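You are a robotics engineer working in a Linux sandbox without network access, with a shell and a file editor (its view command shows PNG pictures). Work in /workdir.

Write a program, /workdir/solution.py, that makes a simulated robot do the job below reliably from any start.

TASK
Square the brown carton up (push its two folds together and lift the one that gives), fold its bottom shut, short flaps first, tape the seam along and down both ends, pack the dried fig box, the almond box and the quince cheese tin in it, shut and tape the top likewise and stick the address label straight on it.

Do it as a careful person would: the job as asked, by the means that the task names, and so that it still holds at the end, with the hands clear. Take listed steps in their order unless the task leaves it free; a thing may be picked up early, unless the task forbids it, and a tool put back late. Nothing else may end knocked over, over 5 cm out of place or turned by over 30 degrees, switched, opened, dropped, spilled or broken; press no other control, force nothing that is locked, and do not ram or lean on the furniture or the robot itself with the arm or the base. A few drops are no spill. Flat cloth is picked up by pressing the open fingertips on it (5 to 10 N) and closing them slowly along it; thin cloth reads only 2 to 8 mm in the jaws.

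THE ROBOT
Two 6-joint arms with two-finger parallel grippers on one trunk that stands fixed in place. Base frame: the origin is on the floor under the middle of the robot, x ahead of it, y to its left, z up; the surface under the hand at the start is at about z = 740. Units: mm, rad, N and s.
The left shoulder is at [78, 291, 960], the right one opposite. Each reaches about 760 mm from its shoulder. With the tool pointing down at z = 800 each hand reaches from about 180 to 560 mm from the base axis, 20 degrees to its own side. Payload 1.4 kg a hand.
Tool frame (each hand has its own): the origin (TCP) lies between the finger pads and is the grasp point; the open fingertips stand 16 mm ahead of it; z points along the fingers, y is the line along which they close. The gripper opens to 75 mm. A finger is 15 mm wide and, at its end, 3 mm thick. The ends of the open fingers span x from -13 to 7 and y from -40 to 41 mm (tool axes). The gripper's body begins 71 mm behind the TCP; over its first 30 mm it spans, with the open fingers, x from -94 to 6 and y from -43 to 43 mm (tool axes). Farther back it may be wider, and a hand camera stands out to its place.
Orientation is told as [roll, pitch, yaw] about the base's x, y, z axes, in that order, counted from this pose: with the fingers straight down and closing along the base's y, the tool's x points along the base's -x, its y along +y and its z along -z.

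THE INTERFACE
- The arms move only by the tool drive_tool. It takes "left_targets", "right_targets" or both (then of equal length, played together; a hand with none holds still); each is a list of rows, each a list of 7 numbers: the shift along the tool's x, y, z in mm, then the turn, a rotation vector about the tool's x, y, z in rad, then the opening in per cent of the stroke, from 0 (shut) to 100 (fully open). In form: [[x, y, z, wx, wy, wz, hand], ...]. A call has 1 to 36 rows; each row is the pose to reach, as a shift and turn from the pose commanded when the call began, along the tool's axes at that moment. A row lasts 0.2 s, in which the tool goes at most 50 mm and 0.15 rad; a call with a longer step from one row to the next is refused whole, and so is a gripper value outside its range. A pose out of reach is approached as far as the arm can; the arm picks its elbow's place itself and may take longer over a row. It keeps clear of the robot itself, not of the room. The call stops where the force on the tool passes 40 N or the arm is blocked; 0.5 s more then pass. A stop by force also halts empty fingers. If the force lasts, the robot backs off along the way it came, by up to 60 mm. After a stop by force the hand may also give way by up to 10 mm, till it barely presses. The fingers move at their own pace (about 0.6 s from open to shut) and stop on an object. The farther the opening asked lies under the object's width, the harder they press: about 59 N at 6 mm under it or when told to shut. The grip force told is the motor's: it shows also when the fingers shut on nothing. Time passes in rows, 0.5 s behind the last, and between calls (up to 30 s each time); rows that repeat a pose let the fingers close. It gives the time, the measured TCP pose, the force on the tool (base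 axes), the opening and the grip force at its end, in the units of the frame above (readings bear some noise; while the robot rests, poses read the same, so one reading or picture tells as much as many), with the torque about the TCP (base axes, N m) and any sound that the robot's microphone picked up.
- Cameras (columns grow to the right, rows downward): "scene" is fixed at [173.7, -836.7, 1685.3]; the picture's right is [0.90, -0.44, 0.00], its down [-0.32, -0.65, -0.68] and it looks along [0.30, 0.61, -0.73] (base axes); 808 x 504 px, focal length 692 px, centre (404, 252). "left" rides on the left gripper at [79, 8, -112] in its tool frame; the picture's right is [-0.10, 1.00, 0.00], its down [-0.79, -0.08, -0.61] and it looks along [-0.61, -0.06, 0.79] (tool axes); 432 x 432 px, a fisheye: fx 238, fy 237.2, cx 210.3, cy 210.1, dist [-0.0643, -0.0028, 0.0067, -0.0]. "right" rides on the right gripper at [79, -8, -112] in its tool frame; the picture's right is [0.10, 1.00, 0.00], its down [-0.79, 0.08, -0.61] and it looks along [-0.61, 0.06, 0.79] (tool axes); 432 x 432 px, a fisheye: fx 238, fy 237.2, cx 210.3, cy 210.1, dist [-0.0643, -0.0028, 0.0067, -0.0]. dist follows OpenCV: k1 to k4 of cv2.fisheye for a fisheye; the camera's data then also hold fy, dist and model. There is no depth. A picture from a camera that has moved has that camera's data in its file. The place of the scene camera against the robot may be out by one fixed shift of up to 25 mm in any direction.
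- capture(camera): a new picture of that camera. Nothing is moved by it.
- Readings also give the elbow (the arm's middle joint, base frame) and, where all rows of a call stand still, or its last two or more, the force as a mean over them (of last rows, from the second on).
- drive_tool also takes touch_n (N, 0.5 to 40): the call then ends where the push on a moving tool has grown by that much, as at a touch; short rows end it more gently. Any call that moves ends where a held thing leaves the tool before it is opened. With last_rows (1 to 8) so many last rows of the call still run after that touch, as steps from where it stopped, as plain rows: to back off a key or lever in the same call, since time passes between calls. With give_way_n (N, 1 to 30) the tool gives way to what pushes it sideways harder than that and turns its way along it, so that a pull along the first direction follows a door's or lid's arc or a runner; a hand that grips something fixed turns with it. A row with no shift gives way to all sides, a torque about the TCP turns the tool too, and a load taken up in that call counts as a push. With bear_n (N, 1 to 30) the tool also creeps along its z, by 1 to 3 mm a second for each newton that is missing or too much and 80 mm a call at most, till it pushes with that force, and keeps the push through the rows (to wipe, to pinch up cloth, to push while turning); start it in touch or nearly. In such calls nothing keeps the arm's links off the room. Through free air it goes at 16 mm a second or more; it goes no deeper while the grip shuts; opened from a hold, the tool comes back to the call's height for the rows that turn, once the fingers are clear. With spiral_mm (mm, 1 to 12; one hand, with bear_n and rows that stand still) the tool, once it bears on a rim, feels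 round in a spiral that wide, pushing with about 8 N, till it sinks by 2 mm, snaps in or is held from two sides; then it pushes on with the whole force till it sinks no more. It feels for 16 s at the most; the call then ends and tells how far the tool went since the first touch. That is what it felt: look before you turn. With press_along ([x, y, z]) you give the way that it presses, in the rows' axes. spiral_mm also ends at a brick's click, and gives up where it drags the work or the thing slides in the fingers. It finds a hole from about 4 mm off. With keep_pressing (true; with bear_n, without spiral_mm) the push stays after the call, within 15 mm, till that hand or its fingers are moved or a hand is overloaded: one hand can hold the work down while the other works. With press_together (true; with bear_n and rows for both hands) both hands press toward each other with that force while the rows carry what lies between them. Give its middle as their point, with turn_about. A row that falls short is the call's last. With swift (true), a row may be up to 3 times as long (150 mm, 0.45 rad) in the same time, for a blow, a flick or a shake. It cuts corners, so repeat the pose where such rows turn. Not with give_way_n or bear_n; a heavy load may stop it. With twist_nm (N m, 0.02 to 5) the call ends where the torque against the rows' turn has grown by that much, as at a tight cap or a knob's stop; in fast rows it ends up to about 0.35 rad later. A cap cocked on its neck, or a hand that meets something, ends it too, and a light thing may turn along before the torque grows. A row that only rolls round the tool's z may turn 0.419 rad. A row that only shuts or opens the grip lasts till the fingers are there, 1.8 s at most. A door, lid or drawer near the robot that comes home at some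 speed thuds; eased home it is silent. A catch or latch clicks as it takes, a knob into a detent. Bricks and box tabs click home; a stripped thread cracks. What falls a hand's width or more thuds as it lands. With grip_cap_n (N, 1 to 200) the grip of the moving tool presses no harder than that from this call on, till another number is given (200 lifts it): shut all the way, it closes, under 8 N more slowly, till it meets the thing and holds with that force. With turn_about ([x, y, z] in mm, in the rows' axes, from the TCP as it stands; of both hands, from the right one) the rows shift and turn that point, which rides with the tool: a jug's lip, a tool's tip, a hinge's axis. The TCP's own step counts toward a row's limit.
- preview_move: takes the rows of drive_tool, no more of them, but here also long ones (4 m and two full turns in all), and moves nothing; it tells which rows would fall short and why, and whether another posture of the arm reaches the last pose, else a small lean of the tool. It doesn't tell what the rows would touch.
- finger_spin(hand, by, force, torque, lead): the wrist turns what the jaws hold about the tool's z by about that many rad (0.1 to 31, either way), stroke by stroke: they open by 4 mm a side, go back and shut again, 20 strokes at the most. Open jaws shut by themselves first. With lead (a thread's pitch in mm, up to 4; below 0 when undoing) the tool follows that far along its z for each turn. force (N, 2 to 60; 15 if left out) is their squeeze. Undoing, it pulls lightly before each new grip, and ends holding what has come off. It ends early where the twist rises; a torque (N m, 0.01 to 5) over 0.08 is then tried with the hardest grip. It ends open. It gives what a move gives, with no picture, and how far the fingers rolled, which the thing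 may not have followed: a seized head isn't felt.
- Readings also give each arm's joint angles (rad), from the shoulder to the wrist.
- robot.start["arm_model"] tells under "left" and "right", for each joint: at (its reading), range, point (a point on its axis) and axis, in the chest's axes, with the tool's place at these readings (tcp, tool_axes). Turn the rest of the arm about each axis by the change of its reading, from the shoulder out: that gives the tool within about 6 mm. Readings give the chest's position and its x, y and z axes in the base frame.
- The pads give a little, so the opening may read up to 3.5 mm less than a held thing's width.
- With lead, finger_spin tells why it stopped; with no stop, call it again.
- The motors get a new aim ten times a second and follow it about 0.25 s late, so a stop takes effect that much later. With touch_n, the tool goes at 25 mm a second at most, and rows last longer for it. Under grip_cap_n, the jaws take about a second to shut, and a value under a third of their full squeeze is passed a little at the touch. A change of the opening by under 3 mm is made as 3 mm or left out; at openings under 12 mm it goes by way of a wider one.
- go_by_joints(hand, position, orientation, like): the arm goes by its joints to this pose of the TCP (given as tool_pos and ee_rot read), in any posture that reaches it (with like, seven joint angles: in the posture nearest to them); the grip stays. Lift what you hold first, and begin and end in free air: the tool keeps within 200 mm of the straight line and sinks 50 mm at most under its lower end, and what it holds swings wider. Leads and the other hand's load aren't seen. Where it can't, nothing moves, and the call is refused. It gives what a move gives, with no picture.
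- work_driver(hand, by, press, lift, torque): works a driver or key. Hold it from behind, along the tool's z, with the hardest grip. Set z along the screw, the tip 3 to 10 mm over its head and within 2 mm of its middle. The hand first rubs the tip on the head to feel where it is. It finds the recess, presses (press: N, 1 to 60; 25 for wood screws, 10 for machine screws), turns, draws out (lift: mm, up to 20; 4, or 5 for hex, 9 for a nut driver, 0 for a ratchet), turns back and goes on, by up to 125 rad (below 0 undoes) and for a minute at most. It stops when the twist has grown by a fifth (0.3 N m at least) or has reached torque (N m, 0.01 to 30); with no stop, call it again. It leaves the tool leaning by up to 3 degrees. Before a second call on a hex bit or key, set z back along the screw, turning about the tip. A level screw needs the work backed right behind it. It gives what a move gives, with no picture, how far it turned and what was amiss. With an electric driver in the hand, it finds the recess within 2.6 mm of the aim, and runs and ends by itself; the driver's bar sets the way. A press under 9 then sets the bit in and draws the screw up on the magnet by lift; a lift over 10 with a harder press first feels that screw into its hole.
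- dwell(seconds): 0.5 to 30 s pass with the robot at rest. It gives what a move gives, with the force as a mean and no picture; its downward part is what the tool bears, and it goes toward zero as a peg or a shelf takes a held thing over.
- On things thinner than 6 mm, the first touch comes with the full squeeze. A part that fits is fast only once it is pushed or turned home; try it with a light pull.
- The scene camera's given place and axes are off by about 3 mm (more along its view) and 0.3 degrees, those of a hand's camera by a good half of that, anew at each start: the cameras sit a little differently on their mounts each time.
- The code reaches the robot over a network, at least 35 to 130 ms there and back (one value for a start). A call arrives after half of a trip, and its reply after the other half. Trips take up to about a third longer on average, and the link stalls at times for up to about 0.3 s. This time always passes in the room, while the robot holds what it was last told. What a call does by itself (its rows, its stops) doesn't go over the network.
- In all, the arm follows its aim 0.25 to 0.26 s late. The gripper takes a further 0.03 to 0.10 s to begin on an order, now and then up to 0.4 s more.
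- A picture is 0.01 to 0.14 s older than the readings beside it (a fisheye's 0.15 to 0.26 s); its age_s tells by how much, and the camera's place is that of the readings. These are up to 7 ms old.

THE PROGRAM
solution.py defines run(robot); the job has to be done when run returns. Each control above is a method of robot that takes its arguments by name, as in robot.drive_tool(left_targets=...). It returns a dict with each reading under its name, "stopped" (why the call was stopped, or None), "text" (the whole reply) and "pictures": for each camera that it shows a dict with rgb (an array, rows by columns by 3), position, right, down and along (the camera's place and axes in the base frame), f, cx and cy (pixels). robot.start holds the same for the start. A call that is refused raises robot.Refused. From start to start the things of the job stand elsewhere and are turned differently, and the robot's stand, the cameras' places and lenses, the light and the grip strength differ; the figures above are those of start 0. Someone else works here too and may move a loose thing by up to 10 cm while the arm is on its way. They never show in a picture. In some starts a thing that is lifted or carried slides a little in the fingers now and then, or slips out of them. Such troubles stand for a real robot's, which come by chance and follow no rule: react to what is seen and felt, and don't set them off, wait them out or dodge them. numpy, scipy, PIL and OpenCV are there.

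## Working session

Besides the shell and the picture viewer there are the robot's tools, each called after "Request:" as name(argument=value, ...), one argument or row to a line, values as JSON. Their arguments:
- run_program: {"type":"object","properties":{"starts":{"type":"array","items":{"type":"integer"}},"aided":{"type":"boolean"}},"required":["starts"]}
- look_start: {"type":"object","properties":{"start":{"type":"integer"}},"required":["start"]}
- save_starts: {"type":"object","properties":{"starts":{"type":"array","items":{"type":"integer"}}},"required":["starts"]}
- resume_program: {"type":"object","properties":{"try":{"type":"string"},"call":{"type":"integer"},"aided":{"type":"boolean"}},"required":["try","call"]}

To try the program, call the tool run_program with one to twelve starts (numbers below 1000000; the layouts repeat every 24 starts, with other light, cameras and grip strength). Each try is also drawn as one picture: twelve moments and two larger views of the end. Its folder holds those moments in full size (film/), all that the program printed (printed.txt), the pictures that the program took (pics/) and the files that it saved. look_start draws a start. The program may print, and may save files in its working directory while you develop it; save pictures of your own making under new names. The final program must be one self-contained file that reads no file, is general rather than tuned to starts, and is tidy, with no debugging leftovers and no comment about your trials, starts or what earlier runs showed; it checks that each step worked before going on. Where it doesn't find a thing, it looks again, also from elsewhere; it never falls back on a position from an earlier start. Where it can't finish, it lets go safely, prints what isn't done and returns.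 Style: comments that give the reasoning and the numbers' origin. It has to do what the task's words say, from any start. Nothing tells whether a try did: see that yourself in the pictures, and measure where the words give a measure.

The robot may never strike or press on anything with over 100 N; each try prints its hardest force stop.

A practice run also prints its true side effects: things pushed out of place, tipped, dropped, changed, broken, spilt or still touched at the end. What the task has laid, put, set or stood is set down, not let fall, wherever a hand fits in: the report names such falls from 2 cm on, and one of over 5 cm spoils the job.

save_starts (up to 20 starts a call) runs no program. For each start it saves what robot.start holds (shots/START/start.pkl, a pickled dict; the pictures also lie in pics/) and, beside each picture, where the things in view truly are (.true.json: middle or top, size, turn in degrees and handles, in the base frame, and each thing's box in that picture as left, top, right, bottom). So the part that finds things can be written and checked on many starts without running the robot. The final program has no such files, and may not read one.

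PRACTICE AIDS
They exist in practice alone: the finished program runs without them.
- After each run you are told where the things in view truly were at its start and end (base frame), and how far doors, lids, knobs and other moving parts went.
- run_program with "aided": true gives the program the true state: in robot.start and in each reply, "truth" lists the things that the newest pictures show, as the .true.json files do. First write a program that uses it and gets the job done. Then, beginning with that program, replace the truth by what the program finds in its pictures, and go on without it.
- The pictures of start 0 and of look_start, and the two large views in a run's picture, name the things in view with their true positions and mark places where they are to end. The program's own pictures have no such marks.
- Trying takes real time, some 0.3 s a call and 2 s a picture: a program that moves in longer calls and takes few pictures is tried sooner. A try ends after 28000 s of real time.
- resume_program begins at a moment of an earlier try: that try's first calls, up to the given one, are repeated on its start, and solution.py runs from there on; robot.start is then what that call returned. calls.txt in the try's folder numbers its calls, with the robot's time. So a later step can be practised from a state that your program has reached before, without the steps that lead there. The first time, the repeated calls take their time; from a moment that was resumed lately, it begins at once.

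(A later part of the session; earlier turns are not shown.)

```bash
cd /workdir && ls . src dev && wc -l src/*.py dev/x*.py dev/dev.py
```

```text
.:
dev
pics
runs
shots
solution.py
src
start0
v

dev:
B
L
b.sh
base.py
cal6.py
calfit.py
common.py
dev.py
dry.py
e1.py
e2.py
e3.py
e4.py
e5.py
e6.py
e7.py
e8.py
env.py
errfit.py
fake.py
lay.py
mk.sh
ov.py
rig2.py
sheet.py
shift6
x0.py
x1.py

src:
a_math.py
b_rig.py
c_model.py
  207 src/a_math.py
  270 src/b_rig.py
   69 src/c_model.py
   44 dev/x0.py
    7 dev/x1.py
   80 dev/dev.py
  677 total
```

```bash
cd /workdir && cat src/a_math.py src/b_rig.py
```

```text
import re

import cv2
import numpy as np
from scipy import ndimage
from scipy.optimize import least_squares
from scipy.spatial.transform import Rotation

# ---------------------------------------------------------------- geometry (mm, rad, N; base frame)

X, Y, Z = np.eye(3)
DEG = np.pi / 180
TABLE = 740.0
DOWN = np.diag([-1.0, 1.0, -1.0])       # tool axes with the fingers straight down
HANDS = ('left', 'right')
SIDE = {'left': 1, 'right': -1}
OTHER = {'left': 'right', 'right': 'left'}


class GiveUp(Exception):
    """A step that cannot be done; the text says which."""


def vec(*a):
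    return np.array(a, float)


def norm(v):
    return float(np.linalg.norm(v))


def unit(v):
    return np.asarray(v, float) / np.linalg.norm(v)


def wrap(a, period=2 * np.pi):
    return (a + period / 2) % period - period / 2


def rot(v):
    return cv2.Rodrigues(np.asarray(v, float).reshape(3))[0]


def rotvec(R):
    return Rotation.from_matrix(R).as_rotvec()


def about(axis, angle):
    """Turn about base axis 0, 1 or 2; an array of angles gives an array of matrices."""
    angle = np.asarray(angle, float)
    R = np.zeros(angle.shape + (3, 3))
    i, j = (axis + 1) % 3, (axis + 2) % 3
    R[..., axis, axis] = 1
    R[..., i, i] = R[..., j, j] = np.cos(angle)
    R[..., j, i] = np.sin(angle)
    R[..., i, j] = -np.sin(angle)
    return R


def Rx(a):
    return about(0, a)


def Ry(a):
    return about(1, a)


def Rz(a):
    return about(2, a)


def heading(v):
    return float(np.arctan2(v[1], v[0]))


def level(a):
    return vec(np.cos(a), np.sin(a), 0)


def axes(z, x):
    """Tool axes with the fingers along z and the camera's side as near to x as can be."""
    z = unit(z)
    x = unit(x - z * np.dot(x, z))
    return np.column_stack([x, np.cross(z, x), z])


# ---------------------------------------------------------------- the arms

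# Link lengths and joint ranges, reduced from robot.start["arm_model"]; the right arm mirrors the left.
SHOULDER, UPPER, FORE, FORE_TILT, WRIST = 20.0, 264.0, 252.4, 0.2395, 74.0
WRIST_TO_TCP = vec(44.2, 0, 166)
RANGE = np.array([[-2.583, 3.019], [-1.535, 2.059], [0.035, 3.054], [-1.535, 1.535], [0.035, 3.106], [-2.059, 2.059]])


def mount(hand):
    return vec(60, 300 * SIDE[hand], 960)


def chain(hand, q):
    """TCP, tool axes, and a point on each joint's axis with that axis. Takes one posture or many."""
    s, q = SIDE[hand], np.moveaxis(np.asarray(q, float), -1, 0)
    A = Rz(-s * q[0])
    B = A @ Ry(q[1] + q[2] + q[3])
    C = B @ Rx(-s * (q[4] - np.pi / 2))
    R = C @ Rz(-s * q[5])
    shoulder = mount(hand) + A[..., 0] * SHOULDER
    elbow = shoulder + (A @ Ry(q[1]))[..., 2] * UPPER
    fore = elbow + (A @ Ry(q[1] + q[2] - FORE_TILT))[..., 2] * FORE
    wrist = fore + B[..., 2] * WRIST
    points = np.stack([0 * wrist + mount(hand), shoulder, elbow, fore, wrist, wrist], -2)
    turns = np.stack([-s * A[..., 2], A[..., 1], A[..., 1], A[..., 1], -s * B[..., 0], -s * C[..., 2]], -2)
    return wrist + R @ WRIST_TO_TCP, R, points, turns


def fk(hand, q):
    return chain(hand, q)[:2]


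def ik(hand, p, R):
    """Elbow-up posture for one pose or many, and how far (rad) it keeps from the joints' ends and a straight arm."""
    s = SIDE[hand]
    w = p - R @ WRIST_TO_TCP - mount(hand)
    swing = np.arctan2(w[..., 1], w[..., 0])
    z = np.einsum('...ji,...j->...i', Rz(swing), R[..., 2])
    aside = np.arcsin(np.clip(-z[..., 1], -1, 1))
    pitch = np.arctan2(z[..., 0], z[..., 2])
    pitch = np.where(pitch < -np.pi / 2, pitch + 2 * np.pi, pitch)
    out = np.hypot(w[..., 0], w[..., 1]) - SHOULDER - WRIST * np.sin(pitch)
    up = w[..., 2] - WRIST * np.cos(pitch)
    far = np.hypot(out, up)
    bend = np.arccos(np.clip((far ** 2 - UPPER ** 2 - FORE ** 2) / (2 * UPPER * FORE), -1, 1))
    q2 = np.arctan2(out, up) - np.arctan2(FORE * np.sin(bend), UPPER + FORE * np.cos(bend))
    q3 = bend + FORE_TILT
    M = np.swapaxes(Rz(swing) @ Ry(pitch) @ Rx(aside), -1, -2) @ R
    q = np.stack([-s * swing, q2, q3, pitch - q2 - q3, np.pi / 2 - s * aside,
                  -s * np.arctan2(M[..., 1, 0], M[..., 0, 0])], -1)
    margin = np.minimum(q - RANGE[:, 0], RANGE[:, 1] - q).min(-1)
    margin = np.minimum(margin, 1.4 - np.abs(aside))        # the wrist is singular at a quarter turn aside
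    return q, np.minimum(margin, bend - 0.25 - np.maximum(far - UPPER - FORE, 0) / 100)


def joint_torque(hand, q, force, point):
    """N m at each joint that make the tool push with this force at this point (tool frame)."""
    p, R, points, turns = chain(hand, q)
    return np.einsum('...ij,...j->...i', np.cross(turns, (p + R @ point)[..., None, :] - points), force) / 1000


# ---------------------------------------------------------------- what could collide

def finger_balls():
    """One finger as balls (x, y from its inner face, z, radius): a fin that widens toward the tool's -x."""
    balls = []
    for z, back, r in ((13.5, -10, 2.2), (8, -15, 2.8), (0, -22, 4), (-10, -31, 5.2), (-21, -43, 6.5),
                       (-33, -62, 8.5), (-44, -85, 9), (-58, -96, 12)):
        count = int(np.clip((6 - back) / (2.4 * r), 2, 4))
        balls += [(x, r, z, r) for x in np.linspace(back + r, 6 - r, count)]
    return np.array(balls)


FINGER = finger_balls()
PALM = np.array([(x, y, -72, 13) for x in (-82, -57, -32, -7) for y in (-30, 0, 30)]      # slide plate
                + [(-44, 0, z, 32) for z in (-105, -130, -160)] + [(-82, 0, -92, 14)]     # motor
                + [(x, 0, -117, 8) for x in (0, 20, 40, 60)] + [(87, 0, -121, 20)])       # camera on its rod


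def arm_balls(hand, q, gap, held=None):
    """Centres (..., n, 3) and radii of balls that cover the arm, fingers first; held adds balls in the tool frame."""
    p, R, points, turns = chain(hand, q)
    fingers = FINGER + vec(0, gap / 2, 0, 0)
    tool = np.vstack([fingers, fingers * vec(1, -1, 1, 1), PALM] + ([] if held is None else [held]))
    shoulder, elbow, fore, wrist = (points[..., i, :] for i in range(1, 5))
    knee = elbow + np.cross((fore - elbow) / FORE, turns[..., 1, :]) * 55      # the forearm is cranked at the elbow
    motor = -SIDE[hand] * turns[..., 4, :]
    links = ([(shoulder + (elbow - shoulder) * t, 45) for t in (0, 0.25, 0.5, 0.75, 1)]
             + [(knee + (fore - knee) * t, 40) for t in (0.1, 0.3, 0.5, 0.7, 0.85, 1)]
             + [((fore + wrist) / 2, 36), (wrist - motor * 55, 38)])
    centres = np.concatenate([p[..., None, :] + np.einsum('...ij,kj->...ki', R, tool[:, :3]),
                              np.stack([c for c, _ in links], -2)], -2)
    return centres, np.r_[tool[:, 3], [r for _, r in links]]


class Box:
    """A block in the room: its middle, its axes as columns, and its full size."""

    def __init__(self, centre, R, size):
        self.centre, self.R, self.half = np.asarray(centre, float), R, np.asarray(size, float) / 2

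    def distance(self, points):
        d = np.abs((points - self.centre) @ self.R) - self.half
        return np.linalg.norm(np.maximum(d, 0), axis=-1) + np.minimum(d.max(-1), 0)

    def corners(self):
        signs = np.array([(i, j, k) for i in (-1, 1) for j in (-1, 1) for k in (-1, 1)])
        return self.centre + signs * self.half @ self.R.T


def clear_of(balls, boxes):
    """Least gap between the balls of an arm (one posture or many) and the boxes."""
    centres, radii = balls
    return min([float((b.distance(centres) - radii).min()) for b in boxes], default=1e3)


def apart(a, b):
    """Least gap between two arms, posture by posture."""
    (ca, ra), (cb, rb) = a, b
    d2 = (ca ** 2).sum(-1)[..., :, None] + (cb ** 2).sum(-1)[..., None, :] - 2 * ca @ np.swapaxes(cb, -1, -2)
    return float((np.sqrt(np.maximum(d2, 0)) - ra[:, None] - rb).min())


# ---------------------------------------------------------------- moving the arms

# Measured by reversing each joint in free air: how far it stays behind its command, and its play behind the reading.
DRAG = vec(0.28, 0.62, 0.52, 0.33, 0.48, 0.40) * DEG
PLAY = vec(0.18, 0.03, 0.03, 0.03, 0.06, 0.09) * DEG
STIFFNESS = vec(80, 80, 80, 10, 10, 10)      # N m/rad, from the give under known loads
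TIP = vec(-1, 0, 16)                         # middle of the fingertips, tool frame
OPEN = 75.0
STAND = Box((-85, 0, 595), np.eye(3), (440, 1000, 600))     # the plate that carries the arms


def to(p=None, R=None, gap=None, push=None):
    """A waypoint: TCP, tool axes, opening (mm) and the force to press with; None keeps what was."""
    return [p, R, gap, push]


def tip_at(point, R, spot=TIP, gap=None, push=None):
    """The waypoint that puts a spot of the tool (or of what it holds) on a point."""
    return to(point - R @ spot, R, gap, push)


class Arm:
    """What is known of one arm. All poses but `sent` are true ones, with the reading errors taken out."""

    def __init__(self, hand):
        self.hand = hand
        self.offset, self.shift, self.eye = np.zeros(6), np.zeros(3), np.zeros(6)     # joints, base, camera mount
        self.sense = np.zeros(6)        # the way each joint last moved, -1 to 1
        self.trim = np.zeros(6)         # what is left of the following error
        self.gap, self.push, self.spot = OPEN, np.zeros(3), TIP
        self.load = None                # weight (N) and its place in the tool frame
        self.held = None                # balls that cover a held thing
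        self.width = None               # the opening on a held thing
        self.aim = self.sent = None

    def joints(self, p, R):
        return ik(self.hand, p - self.shift, R)[0]

    def pose(self, q):
        p, R = fk(self.hand, q)
        return p + self.shift, R

    def reach(self, p, R):
        """Margin (rad) to the joints' ends, which hold for the readings and so for the uncorrected posture."""
        return float(np.min(ik(self.hand, *fk(self.hand, self.joints(p, R) - self.offset))[1]
                            if np.min(ik(self.hand, p - self.shift, R)[1]) > -0.1 else -1))

    def balls(self, q, gap=None):
        gap = self.gap if gap is None else gap
        centres, radii = arm_balls(self.hand, q, max(gap, self.width or 0), self.held)
        return centres + self.shift, radii

    def lead(self, q, sense, push):
        """How far the command has to lie beyond a true posture: reading error, friction, load and wanted push."""
        torque = joint_torque(self.hand, q, push, self.spot)
        if self.load is not None:
            torque = torque + joint_torque(self.hand, q, self.load[0] * Z, self.load[1])
        return (DRAG + PLAY) * sense + torque / STIFFNESS + self.trim - self.offset


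class Rig:
    """Both arms, driven in true poses. `room` returns the boxes that free moves keep away from."""

    def __init__(self, robot, room):
        self.robot, self.room, self.reply = robot, room, robot.start
        self.arm = {h: Arm(h) for h in HANDS}
        self.rng = np.random.default_rng(0)
        for h in HANDS:
            self.arm[h].sent = self.arm[h].aim = self.read(h)

    def read(self, hand):
        roll, pitch, yaw = self.reply[hand + '_ee_rot']
        return vec(*self.reply[hand + '_tool_pos']), Rz(yaw) @ Ry(pitch) @ Rx(roll) @ DOWN

    def posture(self, hand):
        arm = self.arm[hand]
        return ik(hand, *self.read(hand))[0] + arm.offset - PLAY * arm.sense

    def at(self, hand):
        return self.arm[hand].pose(self.posture(hand))

    def point(self, hand, spot=TIP):
        p, R = self.at(hand)
        return p + R @ spot

    def opening(self, hand):
        return self.reply[hand + '_grip_width']

    def wait(self, seconds):
        self.reply = self.robot.dwell(seconds=seconds)

    def grip(self, hand, gap, cap=200):
        self.reply = self.robot.drive_tool(**{hand + '_targets': [[0, 0, 0, 0, 0, 0, gap / OPEN * 100]]},
                                           grip_cap_n=cap)
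        self.arm[hand].gap = gap

    def steps(self, ways, speed, turn):
        """Cuts the waypoints of one or both hands into rows that keep in step."""
        rows = {h: [] for h in ways}
        last = {h: [*self.arm[h].aim, self.arm[h].gap, self.arm[h].push] for h in ways}
        for i in range(max(map(len, ways.values()))):
            goal = {h: [old if new is None else new for new, old in zip(w[min(i, len(w) - 1)], last[h])]
                    for h, w in ways.items()}
            spin = {h: rotvec(last[h][1].T @ goal[h][1]) for h in ways}
            n = max(int(np.ceil(max(norm(goal[h][0] - last[h][0]) / speed, norm(spin[h]) / turn,
                                    norm(goal[h][3] - last[h][3]) / 2, 1) - 1e-6)) for h in ways)
            for h in ways:
                a, b = last[h], goal[h]
                rows[h] += [(a[0] + (b[0] - a[0]) * t, a[1] @ rot(spin[h] * t), b[2], a[3] + (b[3] - a[3]) * t)
                            for t in np.arange(1, n + 1) / n]
            last = goal
        return rows

    def go(self, left=None, right=None, speed=25, turn=0.1, hold=0, **options):
        """Straight moves through the waypoints; speed (mm) and turn (rad) are per row. False if it was stopped."""
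        ways = {h: w for h, w in zip(HANDS, (left, right)) if w is not None}
        rows = self.steps(ways, speed, turn)
        return self.play({h: r + r[-1:] * hold for h, r in rows.items()}, **options)

    def move(self, hand, *ways, **options):
        return self.go(**{hand: list(ways)}, **options)

    def shift(self, hand, by, **options):
        return self.move(hand, to(self.arm[hand].aim[0] + by), **options)

    def play(self, rows, **options):
        plan = {}
        for h, track in rows.items():
            arm, plan[h] = self.arm[h], []
            before, sense = arm.joints(*arm.aim), arm.sense
            for p, R, gap, push in track:
                q = arm.joints(p, R)
                sense = np.clip(sense + (q - before) / (0.15 * DEG), -1, 1)
                plan[h].append((*fk(h, q + arm.lead(q, sense, push)), sense))
                before = q
        count = len(plan[h])
        for first in range(0, count, 36):
            last = min(first + 36, count) - 1
            targets = {}
            for h in rows:
                p0, R0 = self.arm[h].sent
                targets[h + '_targets'] = [[*map(float, R0.T @ (plan[h][i][0] - p0)),
                                            *map(float, rotvec(R0.T @ plan[h][i][1])),
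                                            float(rows[h][i][2] / OPEN * 100)] for i in range(first, last + 1)]
            self.reply = self.robot.drive_tool(**targets, **options)
            stopped = self.reply['stopped']
            row = re.search(r'row (\d+)', stopped or '')
            last = min(first + int(row.group(1)) - 1, last) if row else last
            for h in rows:
                arm = self.arm[h]
                start = plan[h][last - 1][0] if last > first else arm.sent[0]
                arm.aim, (arm.gap, arm.push) = rows[h][last][:2], rows[h][last][2:]
                arm.sent, arm.sense = plan[h][last][:2], plan[h][last][2]
                if stopped:
                    self.after_stop(h, start, 'measured one' in stopped)
            if stopped:
                return False
        return True

    def after_stop(self, hand, start, reset):
        """A stop leaves the command on the row's line as far as the tool got, or puts it on the measured pose."""
        arm = self.arm[hand]
        if reset:
            arm.sent, arm.push = self.read(hand), np.zeros(3)
        else:
            line = arm.sent[0] - start
            arm.sent = start + line * ((self.read(hand)[0] - start) @ line) / max(line @ line, 1e-9), arm.sent[1]
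        q = ik(hand, *arm.sent)[0]
        arm.aim = arm.pose(q - arm.lead(q + arm.offset, arm.sense, arm.push))

    def settle(self, hand):
        """In free air: takes out what is left of the following error."""
        arm = self.arm[hand]
        arm.trim = np.clip(arm.trim + arm.joints(*arm.aim) - self.posture(hand), -0.1, 0.1)
        self.move(hand, to(), hold=1)

    # -- free moves

    def clearance(self, hand, q, boxes, gap=None, other=True):
        """For each posture, the least gap to the table, the stand, the boxes and the other arm."""
        centres, radii = self.arm[hand].balls(q, gap)
        gaps = [centres[..., 2] - radii - TABLE] + [b.distance(centres) - radii for b in boxes]
        least = np.minimum(np.min(gaps, 0).min(-1), (STAND.distance(centres) - radii)[..., :-13].min(-1))
        if other:
            mate = self.arm[OTHER[hand]]
            c, r = mate.balls(mate.joints(*mate.aim))
            d2 = (centres ** 2).sum(-1)[..., None] + (c ** 2).sum(-1) - 2 * centres @ c.T
            least = np.minimum(least, (np.sqrt(np.maximum(d2, 0)) - r - radii[:, None]).min((-1, -2)))
        return least

    def judge(self, hand, ways, boxes, gap=None, other=False, table=False):
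        """Least joint margin (rad) and least gap (mm) to the boxes over a list of waypoints."""
        p, R = np.array([w[0] for w in ways]), np.array([w[1] for w in ways])
        arm = self.arm[hand]
        reach = arm.reach(p, R)
        if reach < 0:
            return reach, -1e3
        q = arm.joints(p, R)
        if table or other:
            return reach, float(self.clearance(hand, q, boxes, gap, other).min())
        return reach, clear_of(arm.balls(q, gap), boxes)

    def route(self, hand, goal, gap):
        """A path in joint space that keeps 20 mm off everything, or less close to its two ends."""
        arm, boxes = self.arm[hand], self.room()
        start = arm.joints(*arm.aim)
        ends = [(q, float(self.clearance(hand, q, boxes, gap))) for q in (start, goal)]

        def free(a, b):
            q = np.linspace(a, b, int(np.abs(b - a).max() / 0.03) + 2)
            need = np.min([np.full(len(q), 20.0)] + [c - 1 + 25 * np.abs(q - e).max(1) for e, c in ends], 0)
            p, R = arm.pose(q)
            return (np.abs(arm.joints(p, R) - q).max() < 1e-3 and arm.reach(p, R) > 0.02
                    and bool((self.clearance(hand, q, boxes, gap) >= need).all()))

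        if free(start, goal):
            return [start, goal]
        # Two trees grow toward each other (RRT-connect); the path is then cut short.
        trees = [[(start, None)], [(goal, None)]]
        low, high = np.minimum(start, goal) - 0.7, np.maximum(start, goal) + 0.7
        for attempt in range(2500):
            mine, theirs = trees[attempt % 2], trees[1 - attempt % 2]
            wish = self.rng.uniform(np.maximum(low, RANGE[:, 0]), np.minimum(high, RANGE[:, 1]))
            near = min(mine, key=lambda node: norm(node[0] - wish))
            new = near[0] + (wish - near[0]) * min(1, self.rng.uniform(0.15, 0.6) / norm(wish - near[0]))
            if not free(near[0], new):
                continue
            mine.append((new, near))
            meet = min(theirs, key=lambda node: norm(node[0] - new))
            if free(new, meet[0]):
                break
        else:
            raise GiveUp(f'the {hand} arm finds no free way')
        halves = []
        for node in ((mine[-1], meet) if attempt % 2 == 0 else (meet, mine[-1])):
            halves.append([])
            while node:
                halves[-1].append(node[0])
                node = node[1]
        path = halves[0][::-1] + halves[1]
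        for _ in range(40):
            i, j = sorted(self.rng.integers(0, len(path) - 1, 2))
            a, b = (path[k] + (path[k + 1] - path[k]) * self.rng.random() for k in (i, j))
            if i < j and free(a, b):
                path = path[:i + 1] + [a, b] + path[j + 1:]
        return path

    def travel(self, hand, way, pace=1.0):
        """Takes one hand to a waypoint through free air."""
        arm = self.arm[hand]
        gap = arm.gap if way[2] is None else way[2]
        if arm.reach(way[0], way[1]) < 0.02:
            raise GiveUp(f'the {hand} arm cannot reach {np.round(way[0])}')
        path = self.route(hand, arm.joints(way[0], way[1]), max(gap, arm.gap))
        fine = np.vstack([np.linspace(a, b, 40) for a, b in zip(path, path[1:])])
        p, R = arm.pose(fine)
        turn = np.linalg.norm(Rotation.from_matrix(np.swapaxes(R[:-1], 1, 2) @ R[1:]).as_rotvec(), axis=1)
        # Rows of 36 mm or 0.11 rad leave room for the lead under the call's limits; the ends are eased.
        cost = np.r_[0, np.cumsum(np.maximum(np.linalg.norm(np.diff(p, axis=0), axis=1) / 36, turn / 0.11))] / pace
        share = np.r_[0.5, np.ones(max(int(np.ceil(cost[-1] - 1.1)), 0)), 0.6]
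        marks = np.cumsum(share) / share.sum() * cost[-1]
        p, R = arm.pose(np.column_stack([np.interp(marks, cost, column) for column in fine.T]))
        if not self.play({hand: [(a, b, gap, np.zeros(3)) for a, b in zip(p, R)]}):
            raise Stopped(f"the {hand} arm was stopped on its way: {self.reply['stopped']}")


class Stopped(GiveUp):
    """A free move that ended early, as when a held thing slips out."""
```

```bash
cd /workdir && cat src/c_model.py dev/dev.py dev/x0.py dev/x1.py dev/B
```

```text
# ---------------------------------------------------------------- the carton

# Measured in the pictures: inner length and width, board, and the flaps with their creases' heights from the middle.
LONG, SHORT, BOARD, FLAP = 210.0, 150.0, 3.6, 75.0
CREASE = {'front': 55.5, 'back': 55.5, 'left': 52.0, 'right': 52.0}
WALLS = ('front', 'left', 'back', 'right')
END = {'bottom': -1, 'top': 1}
FLAT = 2 * DEG
LID = 55.5 + BOARD / 2        # from the middle to the outside of the shut long flaps
RIM = 55.5 + FLAP             # from the middle to the edge of the open long flaps


class Carton:
    """Frame: x from the bottom to the top, y along the front wall toward the left wall, z from front to back.

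    The origin is where the middle will be once it is square, fixed to the front wall.
    """

    def __init__(self, p, R, skew=np.pi / 2, flaps=None):
        self.p, self.R, self.skew = p, R, skew
        self.flaps = dict(flaps or {(e, w): 0.0 for e in END for w in WALLS})

    def copy(self, **change):
        twin = Carton(self.p, self.R, self.skew, self.flaps)
        twin.__dict__.update(change)
        return twin

    def place(self, x, y, z):
        return self.p + self.R @ vec(x, y, z)

    def wall(self, name):
        """Middle, direction along it, outward normal and length of a wall, in the base frame."""
        rise = vec(0, -np.cos(self.skew), np.sin(self.skew))
        a, b = vec(0, LONG / 2, -SHORT / 2), vec(0, -LONG / 2, -SHORT / 2)
        start, end = {'front': (b, a), 'left': (a, a + rise * SHORT), 'back': (a + rise * SHORT, b + rise * SHORT),
                      'right': (b + rise * SHORT, b)}[name]
        along = unit(end - start)
        out = np.cross(along, X)
        return self.p + self.R @ ((start + end + out * BOARD) / 2), self.R @ along, self.R @ out, norm(end - start)

    def hinge(self, end, name):
        """Middle of a flap's crease, the flap's direction when open, and the wall's outward normal."""
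        middle, _, out, _ = self.wall(name)
        up = self.R[:, 0] * END[end]
        return middle + up * CREASE[name], up, out

    def on_flap(self, end, name, angle, radius, lift=0.0):
        """A point at this radius from the crease, `lift` off the flap's outer face, with the flap at this angle."""
        crease, up, out = self.hinge(end, name)
        c, s = np.cos(angle), np.sin(angle)
        return crease + (up * c - out * s) * radius + (out * c + up * s) * (lift + BOARD / 2)

    def panels(self):
        """The twelve boards as boxes: first axis away from the carton's middle, second along the wall."""
        boxes = {}
        for name in WALLS:
            middle, along, out, length = self.wall(name)
            boxes[name] = Box(middle, np.column_stack([self.R[:, 0], along, out]), (2 * CREASE[name], length, BOARD))
            for end in END:
                crease, up, _ = self.hinge(end, name)
                c, s = np.cos(self.flaps[end, name]), np.sin(self.flaps[end, name])
                R = np.column_stack([up * c - out * s, along, out * c + up * s])
                boxes[end, name] = Box(crease + R[:, 0] * FLAP / 2, R, (FLAP, length - 6, BOARD))
        return boxes

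    def boxes(self):
        return list(self.panels().values())


# ================= dev only
import pickle, contextlib, time as _time
CAL6={'left': {'off': [0.003, 0.01336, -0.00106, 0.05125, 0.0129, -0.01617], 'base': [13.87, 1.57, 0.2], 'eye': [-0.78425, 0.1867, -1.87198, -0.00441, -0.00619, 0.00025]}, 'right': {'off': [0.01306, 0.00241, -0.00057, -0.0752, 0.02708, 0.02859], 'base': [-16.36, -1.68, 5.19], 'eye': [-0.72112, 0.49226, 0.93442, -0.00329, -0.0062, 0.00042]}}
KNOWN={'arm_model','stopped','text','time','chest position','chest axes','pictures','truth'}
LOG=dict(log=[],pics=[],marks=[])
def things(t):
    if isinstance(t,dict): t=t.get('things',t)
    return {x['name']:x for x in t or []}
def brief(t):
    T=things(t); out=[]
    for n,t in T.items():
        m=n.replace('brown carton','c').replace(' flap','').replace('bottom','B').replace('top','T')
        if 'now' in t:
            if m in('c back wall','c left wall') and 'brown carton right wall' in T: continue
            out.append(f"{m[2]}{m.split()[-1][0]}={t['now']:.0f}")
    out.sort(key=lambda s:(s[1],s[0]))
    c=true_carton(T)
    if c: out.append(f"c={np.round(c.p).astype(int)} x{np.round(c.R[:,0],2)} y{np.round(c.R[:,1],2)}")
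    return ' '.join(out)
def true_carton(T,old=None):
    c=Carton(np.zeros(3),np.eye(3)) if old is None else Carton(np.zeros(3),np.eye(3),old.skew,old.flaps)
    for w in ('right','left','back'):
        t=T.get(f'brown carton {w} wall')
        if t: c.skew=(180-t['now'] if w=='back' else t['now'])*DEG
    A=[];B=[]
    for e in END:
        for w in WALLS:
            t=T.get(f'brown carton {w} {e} flap')
            if t:
                c.flaps[e,w]=t['now']*DEG; A+=[c.hinge(e,w)[0],c.panels()[e,w].centre]; B+=[t['pivot'],t['centre']]
    for w in WALLS[1:]:
        t=T.get(f'brown carton {w} wall')
        if t: A.append(c.wall(w)[0]); B.append(t['centre'])
    if len(A)<4: return None
    A=np.array(A);B=np.array(B,float); r,_=Rotation.align_vectors(B-B.mean(0),A-A.mean(0)); c.R=r.as_matrix(); c.p=B.mean(0)-c.R@A.mean(0)
    return c
class Spy:
    """wraps the robot: logs every call"""
    def __init__(s,robot): s.robot=robot; s.start=robot.start; s.Refused=robot.Refused; s.n=0; s.truth=robot.start.get('truth')
    def __getattr__(s,name):
        def call(**kw):
            r=getattr(s.robot,name)(**kw); s.n+=1
            LOG['log'].append(dict(name=name,n=s.n,r={k:v for k,v in r.items() if k not in('pictures','truth')},kw={k:v for k,v in kw.items() if 'targets' not in k}))
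            for k in r:
                if (k not in KNOWN and not k.startswith(('left','right','stopped'))) or 'short' in k: print(f'   >> #{s.n} t={r["time"]:.0f}',k,':',r[k])
            if r.get('stopped'): print(f'   STOP #{s.n}',r['stopped'][:70 if 'as was asked' in r['stopped'] else 260])
            if name=='capture': s.truth=r.get('truth')
            return r
        return call
def show(g,h,tag=''):
    p,R=g.at(h); a=g.arm[h]; c,Q=a.aim; s=a.spot
    print(f"{tag:8s} t={g.reply['time']:.0f} {h[0]} spot {np.round(p+R@s)} err {np.round(p+R@s-c-Q@s,1)} {np.round(rotvec(R@Q.T)/DEG,1)} F {np.round(g.reply.get(h+'_mean force',g.reply[h+'_wrist_force']),1)} w {g.opening(h)}")
def peek(g,cam,tag='',quiet=False):
    r=g.robot.capture(camera=cam); p=dict(r['pictures'][cam],cam=cam,tag=tag,truth=r.get('truth'),at={h:g.at(h) for h in HANDS},q={h:g.posture(h) for h in HANDS},n=g.robot.n)
    if cam!='scene':
        p0,Q0=g.read(cam); q,R=g.at(cam); e=g.arm[cam].eye; q=q+R@e[:3]; Q=R@rot(e[3:])@Q0.T
        p.update(position=Q@(p['position']-p0)+q,right=Q@p['right'],down=Q@p['down'],along=Q@p['along'])
    LOG['pics'].append(p)
    if not quiet: print(f"   [{len(LOG['pics'])-1} {tag}]",brief(p['truth']))
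    return things(p['truth'])
def mark(g,name,extra=None):
    st=pickle.dumps(dict(arm={h:g.arm[h].__dict__ for h in HANDS},extra=extra)); LOG['marks'].append((name,g.robot.n,st)); print(f'== mark {name} call {g.robot.n} t={g.reply["time"]:.0f}')
def run(robot):
    np.set_printoptions(suppress=True,precision=2,linewidth=200)
    spy=Spy(robot); spy.n=N0
    with open('log.txt','w') as f, contextlib.redirect_stdout(f):
        try: exp(spy,pickle.loads(ST) if ST else None)
        except Exception:
            import traceback; traceback.print_exc(file=f)
        finally: pickle.dump(LOG,open('log.pkl','wb'))
def dev_rig(robot,st,room):
    g=Rig(robot,room)
    if st:
        for h in HANDS: g.arm[h].__dict__.update(st['arm'][h])
    else:
        for h in HANDS:
            a=g.arm[h]; a.offset,a.shift,a.eye=(np.array(CAL6[h][k]) for k in('off','base','eye')); a.aim=g.at(h)
    return g
DRY=False
FIXED=[Box((353,113,758),Rz(-84*DEG),(100,52,36)),Box((417,288,757),Rz(-80*DEG),(85,50,34)),Box((385,-385,762),np.eye(3),(52,52,44)),Box((621,200,777),np.eye(3),(120,120,76)),Box((514,-466,769),Rz(10*DEG),(310,130,58)),Box((950,-50,870),np.eye(3),(260,440,265))]
class W: c=None; fixed=FIXED
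def room(): return W.fixed+(W.c.boxes() if W.c else [])
def see(g,cam,tag,expect=None):
    T=peek(g,cam,tag); c=true_carton(T,W.c) if T else None
    W.c=c or expect or W.c; return W.c
def square(g):
    c=W.c; A=c.R
    RL=A@axes(vec(np.sin(33*DEG),0,-np.cos(33*DEG)),Y); pin=vec(-3,2.5*np.sign((A.T@RL)[0,1]),16)
    lip=lambda x,z: c.place(-RIM+x,-15,-75+z)
    low=vec(-3,-14.5,16); g.arm['left'].spot=pin; g.arm['right'].spot=low
    def fold(t,r=141,x=-110,out=3.5):
        R=A@Rz(50*DEG*np.clip((t/DEG-60)/60,0,1))@Rx(35*DEG)@DOWN
        return tip_at(c.place(x,-105-r*np.cos(t),-75-out+r*np.sin(t)),R,low)
    g.travel('left',tip_at(lip(0,45),RL,pin,gap=0)); w=fold(0,160); g.travel('right',to(w[0]+70*Z,w[1],25))
    g.go(left=[tip_at(lip(2,8),RL,pin)],right=[to(w[0]+5*Z)],speed=9)
    g.move('left',tip_at(lip(3.5,-.5),RL,pin),speed=2,hold=2); g.move('left',to(push=A@vec(2,0,-14)),hold=1); show(g,'left','pin')
    g.move('right',fold(0,158,out=5.5),fold(0,141,out=5.5),speed=3,hold=1)
    g.move('right',*[fold(t*DEG) for t in range(5,40,5)],speed=4); see(g,'right','35')
    g.move('right',*[fold(t*DEG,141 if t<100 else 136) for t in range(40,148,5)],speed=8,hold=2); show(g,'right'); see(g,'right','145')
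    g.move('right',*[fold(t*DEG,136) for t in range(140,80,-5)],speed=10)
    g.shift('right',A@vec(0,-15,50),speed=12); see(g,'right','free',c.copy(skew=np.pi/2))
    g.move('left',to(push=np.zeros(3)),to(g.arm['left'].aim[0]+A@vec(-40,0,50)),speed=12)
    for h in HANDS: g.arm[h].spot=TIP
EDGE=vec(6,0,15)
def pinch_way(h,mid,axis,half,alpha,gamma=30*DEG,gap=None,force=None):
    out=axis*SIDE[h]; fwd=np.cross(axis,Z); d=fwd*np.sin(alpha)-Z*np.cos(alpha)
    R=axes(d*np.cos(gamma)-out*np.sin(gamma),-out)
    return tip_at(mid+out*half,R,EDGE,gap,None if force is None else -out*force)
def tumble(g,mid,axis,half,mid2,axis2,lift,a0=75*DEG,F=5,gap=60):
    for h in HANDS:
        g.arm[h].spot=EDGE; g.travel(h,pinch_way(h,mid+Z*25,axis,half+30,a0,gap=gap))
    both=lambda *a,**k:{h:[pinch_way(h,*a,**k)] for h in HANDS}
    g.go(**both(mid,axis,half+12,a0),speed=12); g.go(**both(mid,axis,half,a0),speed=3); g.go(**both(mid,axis,half,a0,force=F),hold=1)
    show(g,'left','pinch'); show(g,'right'); peek(g,'left','pinch')
    ways={h:[] for h in HANDS}
    for t in np.linspace(0,1,13)[1:]:
        m=mid+(mid2-mid)*t; m[2]=max(m[2],TABLE+lift(t*np.pi/2)+12); ax=level(heading(axis)+wrap(heading(axis2)-heading(axis))*t)
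        for h in HANDS: ways[h].append(pinch_way(h,m,ax,half,a0-t*np.pi/2,force=F))
    g.go(**ways,speed=10,turn=.06,hold=1); show(g,'left','up'); show(g,'right'); peek(g,'left','turned')
    g.go(**both(mid2-2*Z,axis2,half,a0-np.pi/2,force=F),speed=3,hold=1); peek(g,'left','down')
    g.go(**both(mid2-2*Z,axis2,half,a0-np.pi/2,force=0)); g.go(**both(mid2,axis2,half+25,a0-np.pi/2),speed=6)
    for h in HANDS: g.arm[h].spot=TIP
def exp(robot,st):
    g=dev_rig(robot,st,room)
    W.c=Carton(vec(490,-55,818.6),np.eye(3),FLAT)
    square(g); mark(g,'squared',W.c.__dict__)
    c=W.c; mid=(c.wall('left')[0]+c.wall('right')[0])/2
    tumble(g,mid,c.R[:,1],LONG/2+BOARD,vec(450,-70,TABLE+RIM),Y,lambda t:78.6*np.cos(t)+RIM*np.sin(t))
    see(g,'left','stands',Carton(vec(450,-70,TABLE+RIM),Ry(np.pi/2))); peek(g,'scene'); mark(g,'stands',W.c.__dict__)
#!/bin/bash
cd /workdir; cat dev/x0.py $1 > /tmp/x.py; dev/b.sh /tmp/x.py $2 $3 && python3 dev/fake.py 2>&1 | cut -c1-200 | tail -40
```

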